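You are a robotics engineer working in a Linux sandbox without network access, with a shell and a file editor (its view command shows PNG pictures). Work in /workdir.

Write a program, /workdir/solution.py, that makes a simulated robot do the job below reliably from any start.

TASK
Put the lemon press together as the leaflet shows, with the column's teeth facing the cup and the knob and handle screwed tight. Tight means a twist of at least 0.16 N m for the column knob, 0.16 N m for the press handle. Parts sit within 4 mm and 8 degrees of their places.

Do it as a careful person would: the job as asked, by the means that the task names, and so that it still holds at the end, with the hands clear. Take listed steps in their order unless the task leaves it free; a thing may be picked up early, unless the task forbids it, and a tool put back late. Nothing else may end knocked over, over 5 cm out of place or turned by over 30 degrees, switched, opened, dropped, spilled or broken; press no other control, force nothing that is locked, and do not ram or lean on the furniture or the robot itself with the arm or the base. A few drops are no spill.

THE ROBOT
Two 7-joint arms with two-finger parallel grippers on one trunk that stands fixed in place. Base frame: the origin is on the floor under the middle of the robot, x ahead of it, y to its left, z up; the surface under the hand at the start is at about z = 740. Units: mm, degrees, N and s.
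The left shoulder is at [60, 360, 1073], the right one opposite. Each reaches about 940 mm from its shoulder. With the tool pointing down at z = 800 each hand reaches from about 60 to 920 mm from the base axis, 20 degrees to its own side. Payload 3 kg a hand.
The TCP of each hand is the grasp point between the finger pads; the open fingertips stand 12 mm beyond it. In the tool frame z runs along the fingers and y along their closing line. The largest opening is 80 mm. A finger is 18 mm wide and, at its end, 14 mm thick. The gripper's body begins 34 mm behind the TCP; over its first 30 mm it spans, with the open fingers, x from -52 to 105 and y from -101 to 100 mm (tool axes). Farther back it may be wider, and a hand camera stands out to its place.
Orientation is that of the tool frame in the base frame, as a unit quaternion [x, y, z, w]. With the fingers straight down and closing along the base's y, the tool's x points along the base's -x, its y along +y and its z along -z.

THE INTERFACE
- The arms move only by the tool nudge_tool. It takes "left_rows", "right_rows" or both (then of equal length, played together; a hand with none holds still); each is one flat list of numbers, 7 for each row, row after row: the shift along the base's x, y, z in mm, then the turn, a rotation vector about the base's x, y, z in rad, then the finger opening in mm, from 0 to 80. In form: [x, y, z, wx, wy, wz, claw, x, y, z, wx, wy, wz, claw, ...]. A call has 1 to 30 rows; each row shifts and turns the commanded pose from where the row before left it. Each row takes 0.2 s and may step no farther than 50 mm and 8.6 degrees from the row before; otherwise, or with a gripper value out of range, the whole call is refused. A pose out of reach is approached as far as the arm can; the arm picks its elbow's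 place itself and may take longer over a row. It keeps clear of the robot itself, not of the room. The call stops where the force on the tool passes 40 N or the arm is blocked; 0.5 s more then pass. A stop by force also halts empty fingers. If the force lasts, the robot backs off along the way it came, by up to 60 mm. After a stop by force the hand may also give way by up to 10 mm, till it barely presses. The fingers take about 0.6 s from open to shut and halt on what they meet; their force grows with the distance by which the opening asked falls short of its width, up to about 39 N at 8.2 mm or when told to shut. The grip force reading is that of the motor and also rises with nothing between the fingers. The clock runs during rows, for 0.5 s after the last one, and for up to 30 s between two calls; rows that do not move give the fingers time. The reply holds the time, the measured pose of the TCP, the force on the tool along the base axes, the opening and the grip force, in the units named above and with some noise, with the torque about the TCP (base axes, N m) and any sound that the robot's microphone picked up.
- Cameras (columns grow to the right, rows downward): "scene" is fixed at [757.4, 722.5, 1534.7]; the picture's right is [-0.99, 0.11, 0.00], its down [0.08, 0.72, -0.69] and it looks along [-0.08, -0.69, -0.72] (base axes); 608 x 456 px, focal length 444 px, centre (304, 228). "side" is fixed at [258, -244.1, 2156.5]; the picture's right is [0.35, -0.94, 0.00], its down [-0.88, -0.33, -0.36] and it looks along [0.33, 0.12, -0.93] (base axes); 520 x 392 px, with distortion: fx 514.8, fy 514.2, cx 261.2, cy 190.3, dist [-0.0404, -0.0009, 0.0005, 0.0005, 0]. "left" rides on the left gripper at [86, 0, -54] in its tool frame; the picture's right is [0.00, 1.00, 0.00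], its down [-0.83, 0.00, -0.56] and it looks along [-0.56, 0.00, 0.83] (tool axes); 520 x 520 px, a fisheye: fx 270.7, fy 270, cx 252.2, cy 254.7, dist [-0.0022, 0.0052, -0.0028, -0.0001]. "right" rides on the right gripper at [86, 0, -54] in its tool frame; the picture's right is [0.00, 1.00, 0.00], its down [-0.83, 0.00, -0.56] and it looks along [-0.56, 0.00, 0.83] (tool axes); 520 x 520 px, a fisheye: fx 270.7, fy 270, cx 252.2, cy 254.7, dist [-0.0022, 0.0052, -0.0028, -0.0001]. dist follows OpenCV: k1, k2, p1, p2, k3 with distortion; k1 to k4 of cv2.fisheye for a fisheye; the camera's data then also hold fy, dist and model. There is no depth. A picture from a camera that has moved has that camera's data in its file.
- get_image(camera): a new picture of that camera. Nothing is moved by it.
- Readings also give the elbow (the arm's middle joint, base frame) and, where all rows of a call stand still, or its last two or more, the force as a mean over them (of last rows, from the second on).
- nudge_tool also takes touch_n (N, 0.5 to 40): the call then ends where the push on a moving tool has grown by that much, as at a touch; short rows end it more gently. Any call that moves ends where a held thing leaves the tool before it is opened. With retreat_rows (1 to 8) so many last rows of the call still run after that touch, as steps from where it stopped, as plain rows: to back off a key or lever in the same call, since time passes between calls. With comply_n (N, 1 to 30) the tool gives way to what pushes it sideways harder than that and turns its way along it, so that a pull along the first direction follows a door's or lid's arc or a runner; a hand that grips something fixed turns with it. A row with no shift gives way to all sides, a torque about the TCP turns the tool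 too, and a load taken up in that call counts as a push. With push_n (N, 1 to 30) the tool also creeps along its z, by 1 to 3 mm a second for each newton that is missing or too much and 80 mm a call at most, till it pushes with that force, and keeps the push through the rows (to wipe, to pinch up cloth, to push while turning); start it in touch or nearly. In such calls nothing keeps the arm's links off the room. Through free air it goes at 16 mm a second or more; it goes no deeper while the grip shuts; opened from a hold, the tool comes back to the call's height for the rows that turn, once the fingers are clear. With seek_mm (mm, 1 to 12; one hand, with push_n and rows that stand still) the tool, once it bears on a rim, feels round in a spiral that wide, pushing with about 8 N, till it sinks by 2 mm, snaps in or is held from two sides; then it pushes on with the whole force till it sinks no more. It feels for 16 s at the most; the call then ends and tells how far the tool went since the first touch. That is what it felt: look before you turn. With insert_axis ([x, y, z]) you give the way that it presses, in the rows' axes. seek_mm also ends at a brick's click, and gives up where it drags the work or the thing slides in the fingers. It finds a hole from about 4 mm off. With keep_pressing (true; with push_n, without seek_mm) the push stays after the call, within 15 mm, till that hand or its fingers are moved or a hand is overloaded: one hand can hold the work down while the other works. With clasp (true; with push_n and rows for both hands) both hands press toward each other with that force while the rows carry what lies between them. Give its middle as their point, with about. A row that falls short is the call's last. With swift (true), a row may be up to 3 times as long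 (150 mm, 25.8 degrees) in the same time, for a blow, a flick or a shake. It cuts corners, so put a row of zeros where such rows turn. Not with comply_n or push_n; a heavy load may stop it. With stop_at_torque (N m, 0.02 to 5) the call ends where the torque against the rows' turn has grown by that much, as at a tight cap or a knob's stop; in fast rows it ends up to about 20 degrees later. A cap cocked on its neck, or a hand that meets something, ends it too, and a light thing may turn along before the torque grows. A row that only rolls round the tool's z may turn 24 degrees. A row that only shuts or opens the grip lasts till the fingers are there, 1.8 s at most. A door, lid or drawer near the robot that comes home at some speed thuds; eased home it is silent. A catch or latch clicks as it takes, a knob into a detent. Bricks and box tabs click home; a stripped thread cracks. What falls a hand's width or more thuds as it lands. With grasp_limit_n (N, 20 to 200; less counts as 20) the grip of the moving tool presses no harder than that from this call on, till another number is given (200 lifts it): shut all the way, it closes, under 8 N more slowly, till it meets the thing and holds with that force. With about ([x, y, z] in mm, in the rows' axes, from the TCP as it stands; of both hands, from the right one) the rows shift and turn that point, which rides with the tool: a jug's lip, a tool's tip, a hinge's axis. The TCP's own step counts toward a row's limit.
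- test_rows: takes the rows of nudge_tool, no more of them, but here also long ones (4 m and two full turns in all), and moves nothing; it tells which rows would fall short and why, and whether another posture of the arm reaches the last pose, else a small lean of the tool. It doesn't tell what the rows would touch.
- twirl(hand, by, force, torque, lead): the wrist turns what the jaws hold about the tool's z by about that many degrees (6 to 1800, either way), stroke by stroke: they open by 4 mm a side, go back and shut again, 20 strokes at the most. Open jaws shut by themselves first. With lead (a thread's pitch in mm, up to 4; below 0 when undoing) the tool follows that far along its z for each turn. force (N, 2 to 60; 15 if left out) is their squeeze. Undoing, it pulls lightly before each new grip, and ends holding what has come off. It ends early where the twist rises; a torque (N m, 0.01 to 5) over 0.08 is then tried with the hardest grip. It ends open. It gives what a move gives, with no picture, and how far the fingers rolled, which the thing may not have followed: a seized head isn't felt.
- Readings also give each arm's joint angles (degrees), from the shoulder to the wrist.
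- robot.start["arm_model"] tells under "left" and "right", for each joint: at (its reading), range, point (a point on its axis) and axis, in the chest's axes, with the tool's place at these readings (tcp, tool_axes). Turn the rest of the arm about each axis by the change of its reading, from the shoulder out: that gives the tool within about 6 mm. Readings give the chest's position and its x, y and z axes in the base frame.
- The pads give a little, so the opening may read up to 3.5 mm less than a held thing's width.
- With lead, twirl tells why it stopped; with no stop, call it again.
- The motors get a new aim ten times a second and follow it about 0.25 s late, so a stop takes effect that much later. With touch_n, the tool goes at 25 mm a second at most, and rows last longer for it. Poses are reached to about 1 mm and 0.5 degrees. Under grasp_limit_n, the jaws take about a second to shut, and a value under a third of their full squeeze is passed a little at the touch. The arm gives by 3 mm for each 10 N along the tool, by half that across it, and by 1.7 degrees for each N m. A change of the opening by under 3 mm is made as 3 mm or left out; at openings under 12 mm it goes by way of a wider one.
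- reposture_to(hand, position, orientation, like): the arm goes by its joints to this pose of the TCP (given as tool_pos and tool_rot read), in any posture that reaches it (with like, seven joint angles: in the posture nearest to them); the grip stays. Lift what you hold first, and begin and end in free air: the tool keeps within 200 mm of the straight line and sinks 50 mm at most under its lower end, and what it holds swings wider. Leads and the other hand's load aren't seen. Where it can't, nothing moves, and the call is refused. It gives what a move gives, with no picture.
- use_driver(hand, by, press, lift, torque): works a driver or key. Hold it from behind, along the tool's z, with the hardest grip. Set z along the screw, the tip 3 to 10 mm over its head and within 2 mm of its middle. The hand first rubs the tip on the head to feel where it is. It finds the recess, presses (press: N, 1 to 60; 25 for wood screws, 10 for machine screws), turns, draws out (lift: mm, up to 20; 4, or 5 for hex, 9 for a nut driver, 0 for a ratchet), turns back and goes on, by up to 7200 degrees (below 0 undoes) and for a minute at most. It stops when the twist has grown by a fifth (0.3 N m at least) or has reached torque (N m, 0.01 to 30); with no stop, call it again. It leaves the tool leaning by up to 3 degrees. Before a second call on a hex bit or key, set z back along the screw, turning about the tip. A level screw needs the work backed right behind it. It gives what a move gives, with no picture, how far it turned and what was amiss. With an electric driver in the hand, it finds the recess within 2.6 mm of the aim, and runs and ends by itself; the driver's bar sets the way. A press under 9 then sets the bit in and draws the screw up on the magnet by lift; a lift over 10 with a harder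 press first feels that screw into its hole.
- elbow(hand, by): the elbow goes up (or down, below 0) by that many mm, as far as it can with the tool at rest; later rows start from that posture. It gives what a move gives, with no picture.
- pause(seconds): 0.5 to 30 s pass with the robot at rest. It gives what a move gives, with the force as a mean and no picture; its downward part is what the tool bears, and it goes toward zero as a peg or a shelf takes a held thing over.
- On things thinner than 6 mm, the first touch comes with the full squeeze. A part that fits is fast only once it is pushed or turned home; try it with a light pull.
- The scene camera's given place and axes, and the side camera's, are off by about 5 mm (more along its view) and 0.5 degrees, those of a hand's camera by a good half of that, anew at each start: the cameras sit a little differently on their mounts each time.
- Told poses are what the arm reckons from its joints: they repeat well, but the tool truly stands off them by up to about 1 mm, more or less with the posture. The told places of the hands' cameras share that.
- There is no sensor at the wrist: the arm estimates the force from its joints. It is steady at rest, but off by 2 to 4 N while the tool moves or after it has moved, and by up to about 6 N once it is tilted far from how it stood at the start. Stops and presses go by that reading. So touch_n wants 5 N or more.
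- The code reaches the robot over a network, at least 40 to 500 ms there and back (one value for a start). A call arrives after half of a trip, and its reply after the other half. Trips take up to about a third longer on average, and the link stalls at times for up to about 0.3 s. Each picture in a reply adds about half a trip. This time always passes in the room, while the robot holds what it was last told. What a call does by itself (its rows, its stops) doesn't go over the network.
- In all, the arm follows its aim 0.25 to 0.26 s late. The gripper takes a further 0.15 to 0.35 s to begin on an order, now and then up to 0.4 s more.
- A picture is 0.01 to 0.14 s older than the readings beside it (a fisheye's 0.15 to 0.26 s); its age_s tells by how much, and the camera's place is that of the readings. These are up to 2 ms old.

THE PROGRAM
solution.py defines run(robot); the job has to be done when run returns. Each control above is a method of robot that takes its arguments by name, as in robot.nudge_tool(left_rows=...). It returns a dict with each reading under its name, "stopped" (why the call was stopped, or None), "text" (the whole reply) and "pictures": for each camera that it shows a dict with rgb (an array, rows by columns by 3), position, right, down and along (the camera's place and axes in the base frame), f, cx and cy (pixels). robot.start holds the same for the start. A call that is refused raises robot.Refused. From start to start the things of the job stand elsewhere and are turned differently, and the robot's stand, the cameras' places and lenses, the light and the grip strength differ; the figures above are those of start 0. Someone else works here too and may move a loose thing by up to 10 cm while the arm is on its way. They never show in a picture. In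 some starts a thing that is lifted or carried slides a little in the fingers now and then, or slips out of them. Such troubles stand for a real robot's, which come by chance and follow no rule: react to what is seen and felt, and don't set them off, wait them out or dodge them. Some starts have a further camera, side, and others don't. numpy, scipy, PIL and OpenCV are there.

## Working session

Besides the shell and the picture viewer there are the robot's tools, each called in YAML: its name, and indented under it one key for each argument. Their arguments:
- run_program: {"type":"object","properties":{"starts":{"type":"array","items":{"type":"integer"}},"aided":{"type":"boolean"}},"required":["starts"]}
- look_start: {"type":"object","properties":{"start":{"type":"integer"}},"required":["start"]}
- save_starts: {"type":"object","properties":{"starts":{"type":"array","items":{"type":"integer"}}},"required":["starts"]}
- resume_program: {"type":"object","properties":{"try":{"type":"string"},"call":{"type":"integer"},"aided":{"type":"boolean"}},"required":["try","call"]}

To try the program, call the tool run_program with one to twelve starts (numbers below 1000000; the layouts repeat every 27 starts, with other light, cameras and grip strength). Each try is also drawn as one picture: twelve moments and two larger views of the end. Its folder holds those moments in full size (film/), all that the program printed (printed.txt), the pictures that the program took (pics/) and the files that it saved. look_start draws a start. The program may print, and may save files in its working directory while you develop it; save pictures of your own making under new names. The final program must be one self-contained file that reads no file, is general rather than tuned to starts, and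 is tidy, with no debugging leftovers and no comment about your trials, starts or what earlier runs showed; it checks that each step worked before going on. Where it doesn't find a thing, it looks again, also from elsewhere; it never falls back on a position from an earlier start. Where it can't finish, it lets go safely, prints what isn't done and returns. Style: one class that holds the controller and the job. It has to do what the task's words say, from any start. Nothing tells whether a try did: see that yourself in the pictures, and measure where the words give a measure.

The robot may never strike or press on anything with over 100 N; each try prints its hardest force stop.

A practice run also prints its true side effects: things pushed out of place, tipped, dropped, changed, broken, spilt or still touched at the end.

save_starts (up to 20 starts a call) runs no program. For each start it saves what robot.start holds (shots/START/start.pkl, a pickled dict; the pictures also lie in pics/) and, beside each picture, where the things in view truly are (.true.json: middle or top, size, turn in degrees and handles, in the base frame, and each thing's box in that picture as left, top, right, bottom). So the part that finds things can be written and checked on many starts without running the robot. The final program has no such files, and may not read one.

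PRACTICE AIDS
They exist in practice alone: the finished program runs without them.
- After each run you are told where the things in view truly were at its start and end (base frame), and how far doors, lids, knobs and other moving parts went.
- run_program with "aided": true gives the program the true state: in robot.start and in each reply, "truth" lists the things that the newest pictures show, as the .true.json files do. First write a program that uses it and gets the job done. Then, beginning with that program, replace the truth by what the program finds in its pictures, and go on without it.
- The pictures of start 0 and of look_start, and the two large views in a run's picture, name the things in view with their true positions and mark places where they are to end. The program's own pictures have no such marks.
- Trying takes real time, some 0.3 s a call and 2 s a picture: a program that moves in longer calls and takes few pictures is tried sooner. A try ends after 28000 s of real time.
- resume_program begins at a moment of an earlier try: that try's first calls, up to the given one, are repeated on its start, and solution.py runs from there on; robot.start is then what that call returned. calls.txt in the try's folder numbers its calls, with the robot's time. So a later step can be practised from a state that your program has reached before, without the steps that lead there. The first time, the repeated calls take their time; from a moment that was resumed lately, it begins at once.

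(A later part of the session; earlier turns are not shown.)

```bash
cd /workdir && ls && wc -l src/*.py && cat mk.sh && cat src/60_job.py
```

```text
__pycache__
at.sh
dev
lg.sh
mk.sh
pics
runs
shots
solution.py
src
start0
tab.txt
tools_tab.py
v.png
v2.png
v3.png
  138 src/10_geometry.py
   72 src/20_shapes.py
    4 src/25_consts.py
  150 src/30_vision.py
   89 src/40_search.py
  165 src/50_plan.py
  525 src/60_job.py
 1143 total
#!/bin/bash
cd /workdir; cat src/*.py > solution.py
[ "$1" = final ] || cat dev/hook.py >> solution.py
python3 -m py_compile solution.py && wc solution.py

# ---------------------------------------------------------------- the controller and the job

SEARCH_ORDER = ("leaflet", "foot", "block", "arm", "head", "strainer", "funnel", "cup", "spring", "knob")
STATIONS = dict(left=((560, 290, 80), (640, 470, 20), (790, 280, 50), (660, 90, 80)),
                right=((560, -250, 80), (640, -360, 20), (770, -260, 50), (660, -60, 80)))
GOOD_MATCH = 0.45
PROBES = ((0, 0), (0, 0), (1.5, 0), (-1.5, 0), (0, 1.5), (0, -1.5))
PITCH = 1.25


class LemonPressJob:
    def __init__(self, robot):
        self.robot = robot
        self.readings = dict(robot.start)
        self.gaps = dict.fromkeys(HANDS, 80.0)
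        self.mounts = {}                                        # each hand's camera in its tool frame
        self.table = np.ones(GRID.shape[:2], bool)
        self.poses = {}                                         # the things that are found and not held
        self.riders = dict(block=dict(IN_BLOCK), foot={})       # what these two carry, in their own frames
        self.site = None                                        # where the foot is to stand
        self.held = None

    # ------------------------------------------------------------ moving

    def call(self, control, **arguments):
        reply = getattr(self.robot, control)(**arguments)
        self.readings.update(reply)
        return reply["stopped"]

    def tool(self, hand):
        turn = Rotation.from_quat(self.readings[hand + "_tool_rot"]).as_rotvec(degrees=True)
        return frame(self.readings[hand + "_tool_pos"], turn)

    def move(self, hand, goal, step=40.0, turn_step=7.0, **options):
        """Goes straight to the goal. Returns why the arm was stopped, or None."""
        for _ in range(6):
            way = [*between(hand, self.tool(hand), goal, step, turn_step), goal]
            stopped = self.call("nudge_tool", **{hand + "_rows": rows_along(way[:31], self.gaps[hand])}, **options)
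            if stopped or len(way) <= 31:
                break
        return stopped

    def settle(self, hand, goal):
        for _ in range(4):
            error = inverse(goal) @ self.tool(hand)
            if length(error[:3, 3]) < 0.6 and length(turn_of(error)) < 0.5 or self.move(hand, goal, 10):
                break

    def set_gap(self, hand, gap):
        self.gaps[hand] = min(gap, 80.0)
        self.call("nudge_tool", **{hand + "_rows": [0.0] * 6 + [self.gaps[hand]]})

    def obstacles(self, poses):
        """The height map of these things, with a wall beyond the table's ends and back."""
        within = widened(np.logical_or.accumulate(self.table[::-1])[::-1].astype(np.uint8), 32)
        return np.maximum(height_map(poses), np.where(within, 0, TABLE + 200)).astype(np.float32)

    def clear_level(self, hand, goal):
        """The height at which the tool, with what it holds, gets over everything on its way to the goal."""
        way = between(hand, self.tool(hand), goal, 12, 6)
        way[:, 2, 3] = way[:, 2, 3].max()
        groups = list(body_points(hand, way, self.gaps[hand]))
        if self.held:
            groups.append(apply(way @ self.held.pose, CLOUDS[self.held.name][::3]))
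        limit = np.maximum(widened(self.obstacles(self.poses), 16), TABLE) + 14
        return way[0, 2, 3] + max(0, *((limit[cells_of(points)] - points[..., 2]).max() for points in groups))

    def travel(self, hand, goal, stay_up=False):
        """Goes up, across and down to the goal. Returns whether it got there unhindered."""
        level = self.clear_level(hand, goal)
        step = 40 if not self.held else 12 if self.held.name == "foot" else 25
        legs = [shifted(pose, z=level - pose[2, 3]) for pose in (self.tool(hand), goal)] + [goal] * (not stay_up)
        for leg in legs:
            error = inverse(leg) @ self.tool(hand)
            if length(error[:3, 3]) + length(turn_of(error)) > 2 and self.move(hand, leg, step):
                return False
        return True

    def park(self, hand):
        rest = standing(500, 300 * SIDE[hand] + 60, TABLE + 345) @ DOWN
        if length((rest - self.tool(hand))[:3, 3]) > 10:
            self.move(hand, shifted(self.tool(hand), z=max(0, TABLE + 290 - self.tool(hand)[2, 3])))
            self.call("reposture_to", hand=hand, position=rest[:3, 3].tolist(), orientation=[0, 1, 0, 0],
                      like=list(self.robot.start[hand + "_joint angles"]))

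    def reaches(self, hand, poses):
        """Whether the robot reckons that the tool gets through these poses, in this order."""
        poses = [self.tool(hand), *poses]
        way = [poses[0]] + [pose for a, b in zip(poses, poses[1:]) for pose in between(hand, a, b, 300, 45)[1:]]
        return "fall short" not in self.robot.test_rows(**{hand + "_rows": rows_along(way[:31], 80)})["text"]

    # ------------------------------------------------------------ seeing

    def look(self, hand):
        self.call("get_image", camera=hand)
        picture, tool = self.readings["pictures"][hand], self.tool(hand)
        return Record(rgb=picture["rgb"].astype(np.float32), hand=hand, tool=tool, dist=list(picture["dist"]),
                      gap=self.readings[hand + "_finger_gap"], eye=tool @ self.mounts.get(hand, CAMERA_MOUNT),
                      focal=np.array([picture["f"], picture["fy"]]), centre=np.array([picture["cx"], picture["cy"]]))

    def look_about(self, hand, pose):
        """Views from either side of a pose, as low as is safe."""
        views = []
        for side in (-50, 50):
            if self.travel(hand, pose @ frame((0, side, 0)), stay_up=True):
                views.append(self.look(hand))
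        return views

    def calibrate(self, hand, views):
        """Finds how the camera sits on its mount, from where it sees its own fingers."""
        sights = [(Record(**{**vars(view), "eye": CAMERA_MOUNT}), both_fingers(FINGER_LINES, view.gap), [])
                  for view in views]
        result = fit(sights, CAMERA_MOUNT, (1.9, 1.9, 4.5, 0.2, 0.2, 0.2), 20)
        if result.match < GOOD_MATCH:
            raise RuntimeError(f"the {hand} camera does not see its fingers")
        self.mounts[hand] = inverse(result.motion) @ CAMERA_MOUNT
        for view in views:
            view.eye = view.tool @ self.mounts[hand]

    def blockers(self, view, name):
        """The triangles that may hide a thing in a view: the hand, what it holds, and the other things."""
        faces = [apply(view.tool, joined(PALM, both_fingers(FINGER, view.gap)).faces)]
        if self.held and self.held.name != name:
            faces.append(apply(view.tool @ self.held.pose, SHAPES[self.held.name].faces))
        skipped = (name, *self.riders.get(name, ())) if name not in self.poses else (name,)
        return faces + [apply(pose, SHAPES[other].faces) for other, pose in self.poses.items() if other not in skipped]

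    def with_riders(self, name):
        riders = self.riders.get(name, {})
        return joined(SHAPES[name], *(placed(SHAPES[rider], pose) for rider, pose in riders.items()))

    def put(self, name, pose):
        self.poses[name] = pose
        for base, riders in self.riders.items():
            if name == base:
                self.poses.update({rider: pose @ relative for rider, relative in riders.items()})
            elif name in riders:
                riders[name] = inverse(self.poses[base]) @ pose

    def forget(self, name):
        """Drops what is known of a thing's place, and of the place of what it stands in."""
        name = next((base for base, riders in self.riders.items() if name in riders), name)
        for each in (name, *self.riders.get(name, ())):
            self.poses.pop(each, None)

    def measure(self, name, shape, pose, views, spread, reach):
        """Fits a shape to views. The spread is the doubt sideways, upward, in tilt and in yaw."""
        sideways, upward, tilt, yaw = spread
        if name in PARTS and PARTS[name].is_round:
            yaw = 0.01
        sights = [(view, placed(shape, pose), self.blockers(view, name)) for view in views]
        result = fit(sights, pose, (sideways, sideways, upward, tilt, tilt, yaw), reach)
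        result.pose = result.motion @ pose
        return result

    def locate(self, name, views, spread, reach=12):
        """Corrects the pose of a thing. Returns whether the views show it about where it was thought to be."""
        result = self.measure(name, SHAPES[name], self.poses[name], views, spread, reach)
        if result.match >= GOOD_MATCH:
            self.put(name, result.pose)
        return result.match >= GOOD_MATCH

    def locate_held(self, views):
        """Corrects the pose of the held part in the hand. Returns whether it is still there."""
        held = self.held
        sights = []
        for view in views:
            blockers = [apply(inverse(view.tool), faces) for faces in self.blockers(view, held.name)]
            in_tool = Record(**{**vars(view), "eye": self.mounts[held.hand]})
            sights.append((in_tool, placed(SHAPES[held.name], held.pose), blockers))
        results = [fit(sights, np.eye(4), spread, reach)
                   for spread, reach in (((0.8, 0.5, 0.8, 0.6, 1.5, 0.8), 8), ((3, 1, 4, 1, 6, 1.5), 30))]
        result = results[int(results[1].match > results[0].match + 0.04)]
        if result.match >= GOOD_MATCH - 0.1:
            held.pose = result.motion @ held.pose
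        return self.still_holds()

    def still_holds(self):
        return self.readings[self.held.hand + "_finger_gap"] > 0.6 * PARTS[self.held.name].width

    def search(self, name, volume, views):
        """Looks all over the table for a thing, by colour first and then by its edges."""
        shape = self.with_riders(name)
        free = widened(height_map(self.poses) + ~self.table, 4) == 0
        yaws = np.zeros(1) if name in PARTS and PARTS[name].is_round else np.arange(0, 360, 8.0)
        if name == "leaflet":
            free, yaws = free | True, np.arange(-135, -44, 3.0)
        results = []
        for pose in likely_places(volume, LIDDED.get(name, shape), yaws, free, 6):
            near = sorted(views, key=lambda view: length(view.eye[:2, 3] + [80, 0] - pose[:2, 3]))[:4]
            pose = self.measure(name, shape, pose, near, (8, 0.1, 0.01, 7), 20).pose
            results.append(self.measure(name, shape, pose, near, (2, 0.3, 0.01, 2), 6))
        best = max(results, key=lambda result: result.match)
        if best.match >= GOOD_MATCH:
            self.put(name, best.pose)

    def survey(self):
        """Looks over the table with both hands, from new places each round, till everything is found."""
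        for shift in ((0, 0), (-50, 40), (10, -45)):
            views = []
            for hand, other in (HANDS, HANDS[::-1]):
                self.park(other)
                for x, y, gap in STATIONS[hand]:
                    self.gaps[hand] = gap
                    self.travel(hand, shifted(standing(x, y, TABLE + 300), *shift) @ DOWN, stay_up=True)
                    views.append(self.look(hand))
                if hand not in self.mounts:
                    self.calibrate(hand, [view for view in views if view.hand == hand])
            volume = tone_volume(views)
            self.table = table_top(volume)
            for name in SEARCH_ORDER:
                if name in self.poses and name not in self.riders["foot"]:
                    near = sorted(views, key=lambda view: length(view.eye[:2, 3] - self.poses[name][:2, 3]))[:4]
                    if not self.locate(name, near, (2, 0.3, 0.01, 2), 6):
                        self.forget(name)
            for name in SEARCH_ORDER:
                if name not in self.poses and name not in self.riders["foot"]:
                    self.search(name, volume, views)
            self.park(hand)
            missing = [name for name in SHAPES if name not in self.poses]
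            if not missing:
                return
        raise RuntimeError("not found: " + ", ".join(missing))

    # ------------------------------------------------------------ planning

    def grasp_costs(self, name, hand, poses, upright=False):
        """The best ways for a hand to take a part from among these things, and what each costs."""
        spec = PARTS[name]
        lean = np.degrees(np.arccos(np.clip(-spec.holds[:, 2, 2], -1, 1)))
        picks = poses[name] @ spec.holds
        cost = lean / 20 + reach_cost(hand, picks, 60)
        usable = np.flatnonzero(np.isfinite(cost) & ((lean < 1) | (not upright)))
        groups = body_points(hand, picks[usable], spec.opening)
        cost = cost[usable] + crowding(groups, self.obstacles(without(poses, name)))
        cost[np.isinf(crowding(groups[1:], height_map({name: poses[name]})))] = np.inf
        best = np.argsort(cost)[:min(40, np.sum(cost < TOO_COSTLY))]
        return spec.holds[usable[best]], cost[best]

    def can_grasp(self, name, poses):
        return any(len(self.grasp_costs(name, hand, poses)[1]) for hand in HANDS)

    def plans(self, name, goals, poses, prices=0.0, rise=40, upright=False):
        """Ways to bring a part to one of the goals with one grasp, cheapest first."""
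        heights = self.obstacles(without(poses, name))
        plans = []
        for hand in HANDS:
            holds, cost = self.grasp_costs(name, hand, poses, upright)
            puts = goals[:, None] @ holds
            rolling = abs(posture(hand, puts).roll - posture(hand, poses[name] @ holds).roll) / 300
            cost = cost + np.reshape(prices, (-1, 1)) + rolling + reach_cost(hand, puts, rise)
            best = np.unravel_index(np.argsort(cost, None)[:min(400, np.isfinite(cost).sum())], cost.shape)
            cost = cost[best] + crowding(body_points(hand, puts[best], PARTS[name].width + 8), heights)
            plans += [Record(name=name, hand=hand, goal=goals[i], hold=holds[j], cost=total)
                      for i, j, total in zip(*best, cost) if np.isfinite(total)]
        return sorted(plans, key=lambda plan: plan.cost)

    def seating_plans(self, name, poses):
        spec = PARTS[name]
        goals = seat_on(name, poses) @ spins(name, 15)
        return self.plans(name, goals, poses, rise=spec.entry - spec.let_go + 20, upright=name in SCREWED)

    def feasible(self, plans):
        """The first of the plans that the robot's own reckoning agrees with."""
        for plan in plans[:3] + plans[3:80:5]:
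            pick, put = self.poses[plan.name] @ plan.hold, plan.goal @ plan.hold
            level = max(pick[2, 3], put[2, 3]) + 40
            over = [shifted(pose, z=level - pose[2, 3]) for pose in (pick, put)]
            if self.reaches(plan.hand, [over[0], pick, *over, put]):
                return plan
        return None

    def loose_parts(self):
        return [name for name in STEPS[1:] if name not in self.riders["foot"]]

    def hindrances(self, name, poses):
        """The fewest loose parts that must go before a part can be grasped, or None if that does not help."""
        others = [other for other in self.loose_parts() if other != name and other in poses]
        near = sorted(others, key=lambda other: length((poses[other] - poses[name])[:2, 3]))[:4]
        near.sort(key=DETOUR.get)
        groups = (group for count in range(3) for group in itertools.combinations(near, count))
        return next((group for group in groups if self.can_grasp(name, without(poses, *group))), None)

    def site_cost(self, site, in_the_way):
        """What it would cost to bring the foot to a site and to build the press there."""
        poses = without(self.poses, *in_the_way)
        cost = 0 if np.allclose(site, poses["foot"]) else cheapest(self.plans("foot", site[None], poses), np.inf) / 2
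        for name in STEPS[1:]:
            if name in poses:
                cost += cheapest(self.seating_plans(name, at_turn_of(name, poses, site)), DETOUR[name])
        return cost

    def choose_site(self):
        """Where both hands can best work on the foot, and which parts are in its way there."""
        sites = np.concatenate([[self.poses["foot"]], lattice(range(590, 800, 22), range(-154, 199, 22), range(0, 360, 20))])
        outlines = apply(sites, FOOTPRINT)
        loose = [name for name in self.loose_parts() if name not in self.riders["block"]]
        crossed = np.array([room_about(outlines, height_map({name: self.poses[name]}) > 0) < 14 for name in loose]).T
        price = 1 + length(outlines - outlines[0]).mean(1) / 60 + 6 * crossed.sum(1)
        price[room_about(outlines, height_map(without(self.poses, "foot", *loose)) + ~self.table > 0) < 12] = np.inf
        price[0], crossed[0] = 0, False
        rough = price.copy()
        for name in STEPS[1:]:
            spec = PARTS[name]
            goals = (sites @ spec.seat)[:, None, None] @ spins(name, 90)[:, None]
            costs = [np.full(len(sites), DETOUR[name])]
            for hand in HANDS:
                holds, cost = self.grasp_costs(name, hand, self.poses, name in SCREWED)
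                costs.append((cost[:8] + reach_cost(hand, goals @ holds[:8], spec.entry + 20)).min((1, 2), initial=np.inf))
            rough += np.min(costs, 0)
        over_stud = (sites @ PARTS["handle"].seat)[:, None] @ grasps((0, 0, 100), SQUARE, 0)
        rough += np.minimum(*(reach_cost(hand, over_stud, 40).min(1) for hand in HANDS))
        options, ranks = [], rough.copy()
        ranks[0] = 0 if np.isfinite(rough[0]) else np.inf
        for _ in range(16):
            index = ranks.argmin()
            in_the_way = list(itertools.compress(loose, crossed[index]))
            options.append((price[index] + self.site_cost(sites[index], in_the_way), index, in_the_way))
            ranks[length(outlines - outlines[index]).mean(1) < 28 * (index > 0) + 1e-6] = np.inf
        _, index, in_the_way = min(options)
        return sites[index], in_the_way

    def aside_plans(self, name, for_part=None):
        """Ways to stand a part on a free spot from which it can be seated, and where it is out of another's way."""
        spots = lattice(range(580, 800, 25), range(-350, 476, 25), [0] if PARTS[name].is_round else range(0, 360, 45))
        others = without(self.poses, name)
        taken = height_map(others) + height_map({"foot": self.site}) + ~self.table > 0
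        room = room_about(apply(spots, CLOUDS[name][::20]), taken)
        reach = np.min([length(spots[:, :2, 3] - SHOULDERS[hand][:2]) for hand in HANDS], 0)
        ranks = np.where(room > 15, 4 * ramp(room, 70, 15) + 4 * ramp(reach, 680, 800), np.inf)
        ranks += length(spots[:, :2, 3] - self.poses[name][:2, 3]) / 200
        goals, prices = [], []
        while len(goals) < 20 and np.isfinite(ranks.min()):
            index = ranks.argmin()
            there = {**others, name: spots[index]}
            price = ranks[index] + cheapest(self.seating_plans(name, at_turn_of(name, there, self.site)), 30)
            if for_part and not self.can_grasp(for_part, without(there, *self.riders["block"].keys() - {name, for_part})):
                price += 30
            goals.append(spots[index] @ spins(name, 30))
            prices += [price] * len(goals[-1])
            ranks[length(spots[:, :2, 3] - spots[index, :2, 3]) + 40 * length(spots[:, 0, :2] - spots[index, 0, :2]) < 55] = np.inf
        return self.plans(name, np.concatenate(goals), self.poses, prices) if goals else []

    # ------------------------------------------------------------ handling

    def let_go(self, hand):
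        """Opens the fingers a little and draws the hand up."""
        self.set_gap(hand, max(self.readings[hand + "_finger_gap"], PARTS[self.held.name].width) + 9)
        self.held = None
        self.move(hand, shifted(self.tool(hand), z=45), 9)

    def pick(self, plan):
        """Takes a part as planned and lifts it a little. Returns whether it is in the hand."""
        name, hand, spec = plan.name, plan.hand, PARTS[plan.name]
        self.gaps[hand] = spec.opening
        self.travel(hand, shifted(self.poses[name] @ plan.hold, z=55))
        if not self.locate(name, [self.look(hand)], (4, 0.3, 0.3, 3), 20):
            self.forget(name)
            return False
        grasp = self.poses[name] @ plan.hold
        self.settle(hand, shifted(grasp, z=30))
        self.move(hand, grasp, 5, touch_n=8)
        if self.tool(hand)[2, 3] < grasp[2, 3] + 3:
            self.settle(hand, grasp)
            self.set_gap(hand, 0)
        if abs(self.readings[hand + "_finger_gap"] - spec.width) > 4:
            self.set_gap(hand, spec.opening)
            self.move(hand, shifted(grasp, z=55), 9)
            self.forget(name)
            return False
        pose = self.poses.pop(name)
        in_hand = inverse(self.tool(hand)) @ pose
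        self.held = Record(name=name, hand=hand, pose=shifted(in_hand, y=-(in_hand @ plan.hold)[1, 3]))
        for riders in self.riders.values():
            riders.pop(name, None)
        self.move(hand, frame(pose[:3, 2] * (45 if name == "column" else 22)) @ self.tool(hand), 6)
        return self.locate_held([self.look(hand)])

    def lower(self, plan, base):
        """Brings the held part down on its base, or on the table. Returns whether it went all the way."""
        name, hand, spec = plan.name, plan.hand, PARTS[plan.name]
        rise = (spec.entry - spec.let_go if base else 0) + 7
        on_base = inverse(self.poses[base]) @ plan.goal if base else None

        def goal():
            return self.poses[base] @ on_base if base else plan.goal

        def tool_at(*offset):
            return goal() @ frame(offset) @ inverse(self.held.pose)

        views = self.look_about(hand, tool_at(0, 0, rise)) if base else []
        for offset in PROBES:
            self.travel(hand, tool_at(0, 0, rise + 8))
            views.append(self.look(hand))
            if not self.locate_held(views):
                return False
            if base and not self.locate(base, views, (1.5, 0.8, 0.7, 1.2)):
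                return False
            self.settle(hand, tool_at(*offset, rise))
            self.move(hand, tool_at(*offset, -3), 4, touch_n=24 if name == "foot" else 7)
            if not self.still_holds():
                return False
            if (inverse(goal()) @ self.tool(hand) @ self.held.pose)[2, 3] < spec.slack:
                return True
            self.move(hand, tool_at(*offset, rise), 6)
            views = []
        return False

    def twist(self, hand):
        """The mean torque about the tool's axis, with the robot at rest."""
        self.call("pause", seconds=1.5)
        return dot(self.readings[hand + "_torque"], self.tool(hand)[:3, 2])

    def screw_down(self, name, hand):
        """Runs the knob or the handle down its thread and tightens it. Returns whether it is tight."""
        for _ in range(4):
            stopped = self.call("twirl", hand=hand, by=900, force=20, torque=0.22, lead=PITCH)
            if stopped:
                break
        for _ in range(4):
            start = self.tool(hand)
            self.set_gap(hand, 0)
            self.move(hand, start @ frame(turn=(0, 0, 40)), turn_step=2)
            loaded = self.twist(hand)
            self.set_gap(hand, PARTS[name].width + 9)
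            if self.twist(hand) - loaded > 0.2:
                return True
            self.move(hand, start)
        return False

    def put_down(self, plan, base=None):
        """Carries out a plan and looks where the part then is. Returns whether all of it went well."""
        name, hand = plan.name, plan.hand
        done = self.pick(plan) and self.lower(plan, base)
        if not self.held:
            self.park(hand)
            return False
        if done and base and name in SCREWED:
            done = self.screw_down(name, hand)
        pose = self.tool(hand) @ self.held.pose
        if done and base:
            pose = seat_on(name, self.poses) @ frame((0, 0, -PARTS[name].let_go))
        self.let_go(hand)
        self.put(name, pose)
        if not self.locate(name, self.look_about(hand, self.tool(hand)), (1.5, 1.5, 2, 2), 16):
            self.forget(name)
            done = False
        self.park(hand)
        return done

    # ------------------------------------------------------------ the job

    def set_aside(self, name, for_part=None):
        plan = self.feasible(self.aside_plans(name, for_part))
        if not plan:
            raise RuntimeError(f"there is no way to move the {name}")
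        return self.put_down(plan)

    def make_way(self, name):
        """Moves off what keeps the hands from a part. Returns whether that went well."""
        hindrances = self.hindrances(name, self.poses)
        if hindrances is None:
            raise RuntimeError(f"the {name} is out of reach")
        return all(self.set_aside(other, name) for other in hindrances)

    def set_up_foot(self):
        self.site, in_the_way = self.choose_site()
        if not all(self.make_way(name) and self.set_aside(name) for name in in_the_way):
            return False
        if not np.allclose(self.site, self.poses["foot"]):
            plan = self.feasible(self.plans("foot", self.site[None], self.poses))
            return bool(plan) and self.put_down(plan)
        return True

    def fetch_early(self):
        """Brings nearer the parts that would be out of reach behind the press."""
        self.site = self.poses["foot"]
        for name in STEPS[3:]:
            if not self.can_grasp(name, at_turn_of(name, without(self.poses, *set(STEPS[1:]) - {name}), self.site)):
                if not (self.make_way(name) and self.set_aside(name)):
                    return False
        return True

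    def in_place(self, name):
        error = inverse(seat_on(name, self.poses) @ frame((0, 0, -PARTS[name].let_go))) @ self.poses[name]
        angle = tilt_of(error) if PARTS[name].is_round else length(turn_of(error))
        return length(error[:3, 3]) < 4 and angle < 7

    def add_part(self, name):
        self.site = self.poses["foot"]
        if not self.make_way(name):
            return False
        plan = self.feasible(self.seating_plans(name, self.poses))
        if not plan:
            self.set_aside(name)
            return False
        if not (self.put_down(plan, PARTS[name].base) and self.in_place(name)):
            return False
        self.riders["foot"][name] = inverse(self.poses["foot"]) @ self.poses[name]
        return True

    def insist(self, step, *arguments):
        """Repeats a step till it has worked, finding again whatever is not where it was."""
        for _ in range(6):
            if len(self.poses) < len(SHAPES):
                self.survey()
            if step(*arguments):
                return
        raise RuntimeError("a step did not work after several tries")

    def run(self):
        try:
            self.insist(self.set_up_foot)
            self.insist(self.fetch_early)
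            for name in STEPS[1:]:
                self.insist(self.add_part, name)
        except (RuntimeError, self.robot.Refused) as trouble:
            print(f"Stopped: {trouble}. Not fitted: {', '.join(self.loose_parts())}.")
        for hand in HANDS:
            self.park(hand)


def run(robot):
    LemonPressJob(robot).run()
```

```bash
cd /workdir && cat src/50_plan.py && cat src/25_consts.py && cat src/10_geometry.py
```

```text
# ---------------------------------------------------------------- reach and room

SHOULDERS = dict(left=np.array([60, 360, 1073]), right=np.array([60, -360, 1073]))
SIDE = dict(left=1, right=-1)
UPPER_ARM, FOREARM = 327, 393
MARGINS = ((20, 12, 0.7), (12, 6, 2.0), (4, -2, np.inf))      # sideways, upward, and the cost of coming nearer
HAND_POINTS = cloud(HAND, 14)[0]
BOWL = cloud(turned(PAPER, [(0, -60), (34, -50), (53, -28), (60, 0), (0, 0)], sides=12), 22)[0]


def posture(hand, tools):
    """The arm with its elbow up: the wrist's centre, its span from the shoulder, its bend, and its roll off centre."""
    axis = tools[..., :3, 2]
    flange = tools[..., :3, 3] - 207 * axis
    back = SHOULDERS[hand] - flange
    back = unit(back - axis * dot(back, axis)[..., None])
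    wrist = flange + 88 * back
    span, line = length(SHOULDERS[hand] - wrist), unit(SHOULDERS[hand] - wrist)
    cosine = np.minimum((span ** 2 + FOREARM ** 2 - UPPER_ARM ** 2) / (2 * span * FOREARM), 1)[..., None]
    forearm = cosine * line + np.sqrt(1 - cosine ** 2) * unit([0, 0, 1] - line * line[..., 2:])
    bend = np.degrees(np.arctan2(dot(forearm, back), -dot(forearm, axis)))
    roll = np.degrees(np.arctan2(dot(back, tools[..., :3, 1]), dot(back, tools[..., :3, 0])))
    return Record(wrist=wrist, span=span, forearm=forearm, inward=SIDE[hand] * np.cross(back, axis), bend=bend,
                  roll=wrapped(roll + 45 * SIDE[hand]))


def strain(hand, tools):
    """A cost that grows as the arm nears the end of its reach, of its wrist's bend or of its roll."""
    arm = posture(hand, tools)
    shares = np.array([ramp(arm.span, 665, 716), ramp(arm.bend, 20, -12), ramp(abs(arm.roll), 100, 152)])
    return np.where(shares.max(0) < 1, np.tensordot([3, 2, 2], shares ** 2, 1), np.inf)


def reach_cost(hand, tools, rise):
    return (strain(hand, tools) + strain(hand, shifted(tools, z=rise))) * 0.7


def forearm_points(hand, tools):
    """The underside of the wrist and the forearm, with the elbow up. They bulge towards the robot's middle."""
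    arm = posture(hand, tools)
    return np.concatenate([(arm.wrist + along * arm.forearm + aside * arm.inward)[..., None, :] + BOWL
                           for along, aside in ((0, 0), (0, 72), (80, 70), (160, 45), (240, 0))], -2)


def body_points(hand, tools, gap):
    """Points on the fingers, on the hand and on the forearm."""
    return apply(tools, cloud(both_fingers(FINGER, gap), 6)[0]), apply(tools, HAND_POINTS), forearm_points(hand, tools)


def cells_of(points):
    cells = np.clip(np.rint((points[..., :2] - GRID[0, 0]) / CELL).astype(int), 0, np.array(GRID.shape[:2]) - 1)
    return cells[..., 0], cells[..., 1]


def height_map(poses):
    heights = np.zeros(GRID.shape[:2], np.float32)
    for name, pose in poses.items():
        points = apply(pose, CLOUDS[name])
        np.maximum.at(heights, cells_of(points), points[:, 2].astype(np.float32))
    return heights


def widened(heights, margin):
    return cv2.dilate(heights, cv2.getStructuringElement(cv2.MORPH_ELLIPSE, (2 * round(margin / CELL) + 1,) * 2))


def crowding(groups, heights):
    """A cost for each pose that grows as its groups of points come near the things of a height map."""
    cost = 0.0
    limits = [np.maximum(widened(heights, sideways) + upward, TABLE + 1) for sideways, upward, _ in MARGINS]
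    for points in groups:
        cells = cells_of(points)
        for limit, (*_, price) in zip(limits, MARGINS):
            cost = cost + np.where(np.any(points[..., 2] < limit[cells], -1), price, 0)
    return cost


def room_about(points, taken):
    """For each group of points, how far it keeps from the cells that are taken."""
    return cv2.distanceTransform((~taken).astype(np.uint8), cv2.DIST_L2, 5)[cells_of(points)].min(-1) * CELL


def lattice(xs, ys, yaws):
    return np.array([standing(x, y, TABLE, yaw) for x in xs for y in ys for yaw in yaws])


def between(hand, start, goal, step, turn_step=7.0):
    """Evenly spaced poses from start to goal, turning the way round that the wrist allows."""
    roll = posture(hand, goal).roll - posture(hand, start).roll
    yaw = roll + wrapped(yaw_of(goal @ inverse(start)) - roll)
    rest = turn_of(inverse(frame(turn=(0, 0, yaw)) @ start) @ goal)
    shift = (goal - start)[:3, 3]
    count = max(1, math.ceil(length(shift) / step), math.ceil((abs(yaw) + length(rest)) / turn_step))
    shares = np.linspace(0, 1, count + 1)
    way = np.array([frame(turn=(0, 0, share * yaw)) @ start @ frame(turn=share * rest) for share in shares])
    way[:, :3, 3] = start[:3, 3] + shares[:, None] * shift
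    return way


def rows_along(way, gap):
    steps = [[*(b - a)[:3, 3], *np.radians(turn_of(b @ inverse(a))), gap] for a, b in zip(way, way[1:])]
    return [float(number) for step in steps for number in step]


# ---------------------------------------------------------------- the parts, in the leaflet's order

def grasps(point, yaws, steepest):
    """Tool poses in a part's frame: at this point, with these yaws, leaning about the fingers' closing line."""
    return np.array([standing(*point, yaw) @ DOWN @ frame(turn=(0, lean, 0))
                     for yaw in yaws for lean in range(-steepest, steepest + 1, 12)])


def part(width, holds, base=None, seat=(0, 0, 0), entry=0, slack=3, is_round=False, let_go=0):
    """How a part is handled.

    It is gripped across its width and lowered onto its base. The seat is its place in the foot's frame. Entry and
    let_go are heights over the seat: where it meets its base, and where the hand is done lowering it, within slack.
    """
    return Record(width=width, opening=min(80, width + 22), holds=holds, base=base, seat=frame(seat), entry=entry,
                  slack=slack, is_round=is_round, let_go=let_go)


ANY_YAW, SQUARE, ALONG, ACROSS = range(0, 360, 15), range(0, 360, 90), (0, 180), (90, 270)
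ON_THE_RING = np.concatenate([standing(0, -70, 0, angle) @ grasps((41, 0, 14), ACROSS, 24) for angle in range(-210, 31, 15)])
PARTS = dict(
    foot=part(39.6, grasps((0, 0, 55), SQUARE, 36)),
    cup=part(54.5, grasps((0, 0, 40), ANY_YAW, 48), "foot", (0, -70, 12), 4, 2, True),
    column=part(17.8, grasps((0, 0, 176), SQUARE, 48), "foot", (0, 0, 12), 60),
    arm=part(10, ON_THE_RING, "column", (0, 0, 95), 119, 5),
    funnel=part(13.6, grasps((54, 0, 46), ALONG, 36), "arm", (0, -70, 72), 35, 5),
    strainer=part(36, grasps((0, 0, 24), ANY_YAW, 48), "funnel", (0, -70, 110), 12, 5, True),
    spring=part(35, grasps((0, 0, 33), ANY_YAW, 48), "column", (0, 0, 122), 92, 8, True, 30),
    head=part(17.8, grasps((0, -30, 37), ACROSS, 36), "column", (0, 0, 157), 57, 6),
    knob=part(29.5, grasps((0, 0, 16), ANY_YAW, 36), "column", (0, 0, 202), 12, 2, True, 8),
    handle=part(25.2, grasps((0, 0, 100), ANY_YAW, 48), "head", (41, 0, 192), 12, 2.5, True, 7))
STEPS = list(PARTS)
SCREWED = ("knob", "handle")
DETOUR = {**dict.fromkeys(PARTS, 12.0), "column": 25.0}      # the cost of setting a part down on the way
TOO_COSTLY = 9.0
FOOTPRINT = cloud(box(ORANGE, -60, 60, -130, 40, 0, 1), 14)[0]


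def spins(name, pitch):
    """The turns about its own axis that leave a part as it is."""
    return np.array([standing(0, 0, 0, yaw) for yaw in range(0, 360 if PARTS[name].is_round else 1, pitch)])


def seat_on(name, poses):
    """Where the hand lets go of a part, going by the pose of its base."""
    spec = PARTS[name]
    return poses[spec.base] @ inverse(PARTS[spec.base].seat) @ spec.seat @ frame((0, 0, spec.let_go))


def without(poses, *names):
    return {name: pose for name, pose in poses.items() if name not in names}


def at_turn_of(name, poses, site):
    """The things as they will stand when a part's turn has come."""
    return {**poses, **{earlier: site @ PARTS[earlier].seat for earlier in STEPS[:STEPS.index(name)]}}


def cheapest(plans, at_most):
    return min([at_most] + [plan.cost for plan in plans[:1]])
IMAGE_CIRCLE = 290
CREASE = math.cos(math.radians(50))
CLEAR_EDGE = 0.18
ORANGENESS = 0.25
"""Assembles the lemon press with two arms, guided by the hand cameras and by touch."""
import itertools
import math
from types import SimpleNamespace as Record

import cv2
import numpy as np
from scipy.spatial.transform import Rotation

HANDS = ("left", "right")
TABLE = 740.0
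DOWN = np.diag([-1.0, 1.0, -1.0, 1.0])


# ---------------------------------------------------------------- poses (4 x 4 matrices, mm)

def frame(position=(0, 0, 0), turn=(0, 0, 0)):
    """The pose with this position and this rotation vector (degrees)."""
    pose = np.eye(4)
    pose[:3, :3] = Rotation.from_rotvec(np.array(turn, float), degrees=True).as_matrix()
    pose[:3, 3] = position
    return pose


def standing(x, y, z, yaw=0.0):
    return frame((x, y, z), (0, 0, yaw))


def shifted(pose, x=0.0, y=0.0, z=0.0):
    return frame((x, y, z)) @ pose


def inverse(pose):
    return np.linalg.inv(pose)


def apply(poses, points):
    return points @ np.swapaxes(poses[..., :3, :3], -1, -2) + poses[..., None, :3, 3]


def turn_of(matrix):
    return Rotation.from_matrix(matrix[:3, :3]).as_rotvec(degrees=True)


def yaw_of(pose):
    return math.degrees(math.atan2(pose[1, 0] - pose[0, 1], pose[0, 0] + pose[1, 1]))


def tilt_of(pose):
    return math.degrees(math.acos(np.clip(pose[2, 2], -1, 1)))


def wrapped(angle, period=360.0):
    return (angle + period / 2) % period - period / 2


def length(vectors):
    return np.linalg.norm(vectors, axis=-1)


def dot(a, b):
    return np.sum(a * b, -1)


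def ramp(values, low, high):
    return np.clip((values - low) / (high - low), 0, 1)


def unit(vectors):
    return vectors / (length(vectors)[..., None] + 1e-9)


# ---------------------------------------------------------------- shapes

ORANGE, DARK, STEEL, WOOD, PAPER, BARE = range(6)


def loft(tone, outlines):
    """The closed surface through a loop of outlines: its triangles, and its edges with both normals."""
    a = np.array(outlines, float)
    b, d = np.roll(a, -1, 1), np.roll(a, -1, 0)
    c = np.roll(b, -1, 0)
    normal = unit(np.cross(c - a, d - b))
    faces = np.stack([a, b, c, a, c, d], 2).reshape(-1, 3, 3)
    edges = np.stack([a, b, np.roll(normal, 1, 0), normal, a, d, np.roll(normal, 1, 1), normal], 2).reshape(-1, 4, 3)
    faces = faces[length(np.cross(faces[:, 1] - faces[:, 0], faces[:, 2] - faces[:, 0])) > 1e-3]
    edges = edges[(length(edges[:, 1] - edges[:, 0]) > 1e-3) & (np.sum(edges[:, 2] * edges[:, 3], 1) < 0.9999)]
    return Record(faces=faces, edges=edges, face_tones=np.full(len(faces), tone), edge_tones=np.full(len(edges), tone))


def turned(tone, profile, at=(0, 0), sides=32):
    """A solid of revolution; the profile lists (radius, height), going up on the outside."""
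    angle = np.arange(sides) * 2 * np.pi / sides
    circle = np.c_[np.cos(angle), np.sin(angle)]
    return loft(tone, [np.c_[at + r * circle, np.full(sides, z)] for r, z in profile])


def squared(tone, profile, at=(0, 0), longer=0.0, corners=None):
    """As turned, with outlines that are rectangles: (half width in x, height), longer in y."""
    angle = np.radians(np.arange(4)[:, None] * 90 + (np.linspace(0, 90, 6) if corners else 45))
    signs = np.array([[1, 1], [-1, 1], [-1, -1], [1, -1]])[:, None]
    arcs = np.stack([np.cos(angle), np.sin(angle)], -1)
    outlines = []
    for half, z in profile:
        radii = np.minimum(np.broadcast_to(corners or 0.0, 4), half)[:, None, None]
        points = (signs * ([half, half + longer * (half > 0)] - radii) + radii * arcs).reshape(-1, 2)
        outlines.append(np.c_[at + points, np.full(len(points), z)])
    return loft(tone, outlines)


def prism(tone, outline, bottom, top):
    """An upright prism on a convex outline that runs anticlockwise."""
    outline = np.array(outline, float)
    middle = outline * 0 + outline.mean(0)
    levels = (middle, bottom), (outline, bottom), (outline, top), (middle, top)
    return loft(tone, [np.c_[points, np.full(len(points), z)] for points, z in levels])


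def box(tone, x0, x1, y0, y1, z0, z1):
    return prism(tone, [(x0, y0), (x1, y0), (x1, y1), (x0, y1)], z0, z1)


def placed(shape, pose):
    faces, edges = apply(pose, shape.faces), shape.edges @ pose[:3, :3].T
    edges[:, :2] += pose[:3, 3]
    return Record(**{**vars(shape), "faces": faces if np.linalg.det(pose) > 0 else faces[:, ::-1], "edges": edges})


def joined(*shapes):
    return Record(**{key: np.concatenate([vars(shape)[key] for shape in shapes]) for key in vars(shapes[0])})



def wire(*paths):
    """A shape that is nothing but lines through these points."""
    ends = np.concatenate([np.stack([path[:-1], path[1:]], 1) for path in paths])
    edges = np.concatenate([ends, np.broadcast_to([[1, 0, 0], [-1, 0, 0]], ends.shape)], 1)
    return Record(faces=np.zeros((0, 3, 3)), edges=edges, face_tones=np.zeros(0, int), edge_tones=np.full(len(edges), PAPER))
```

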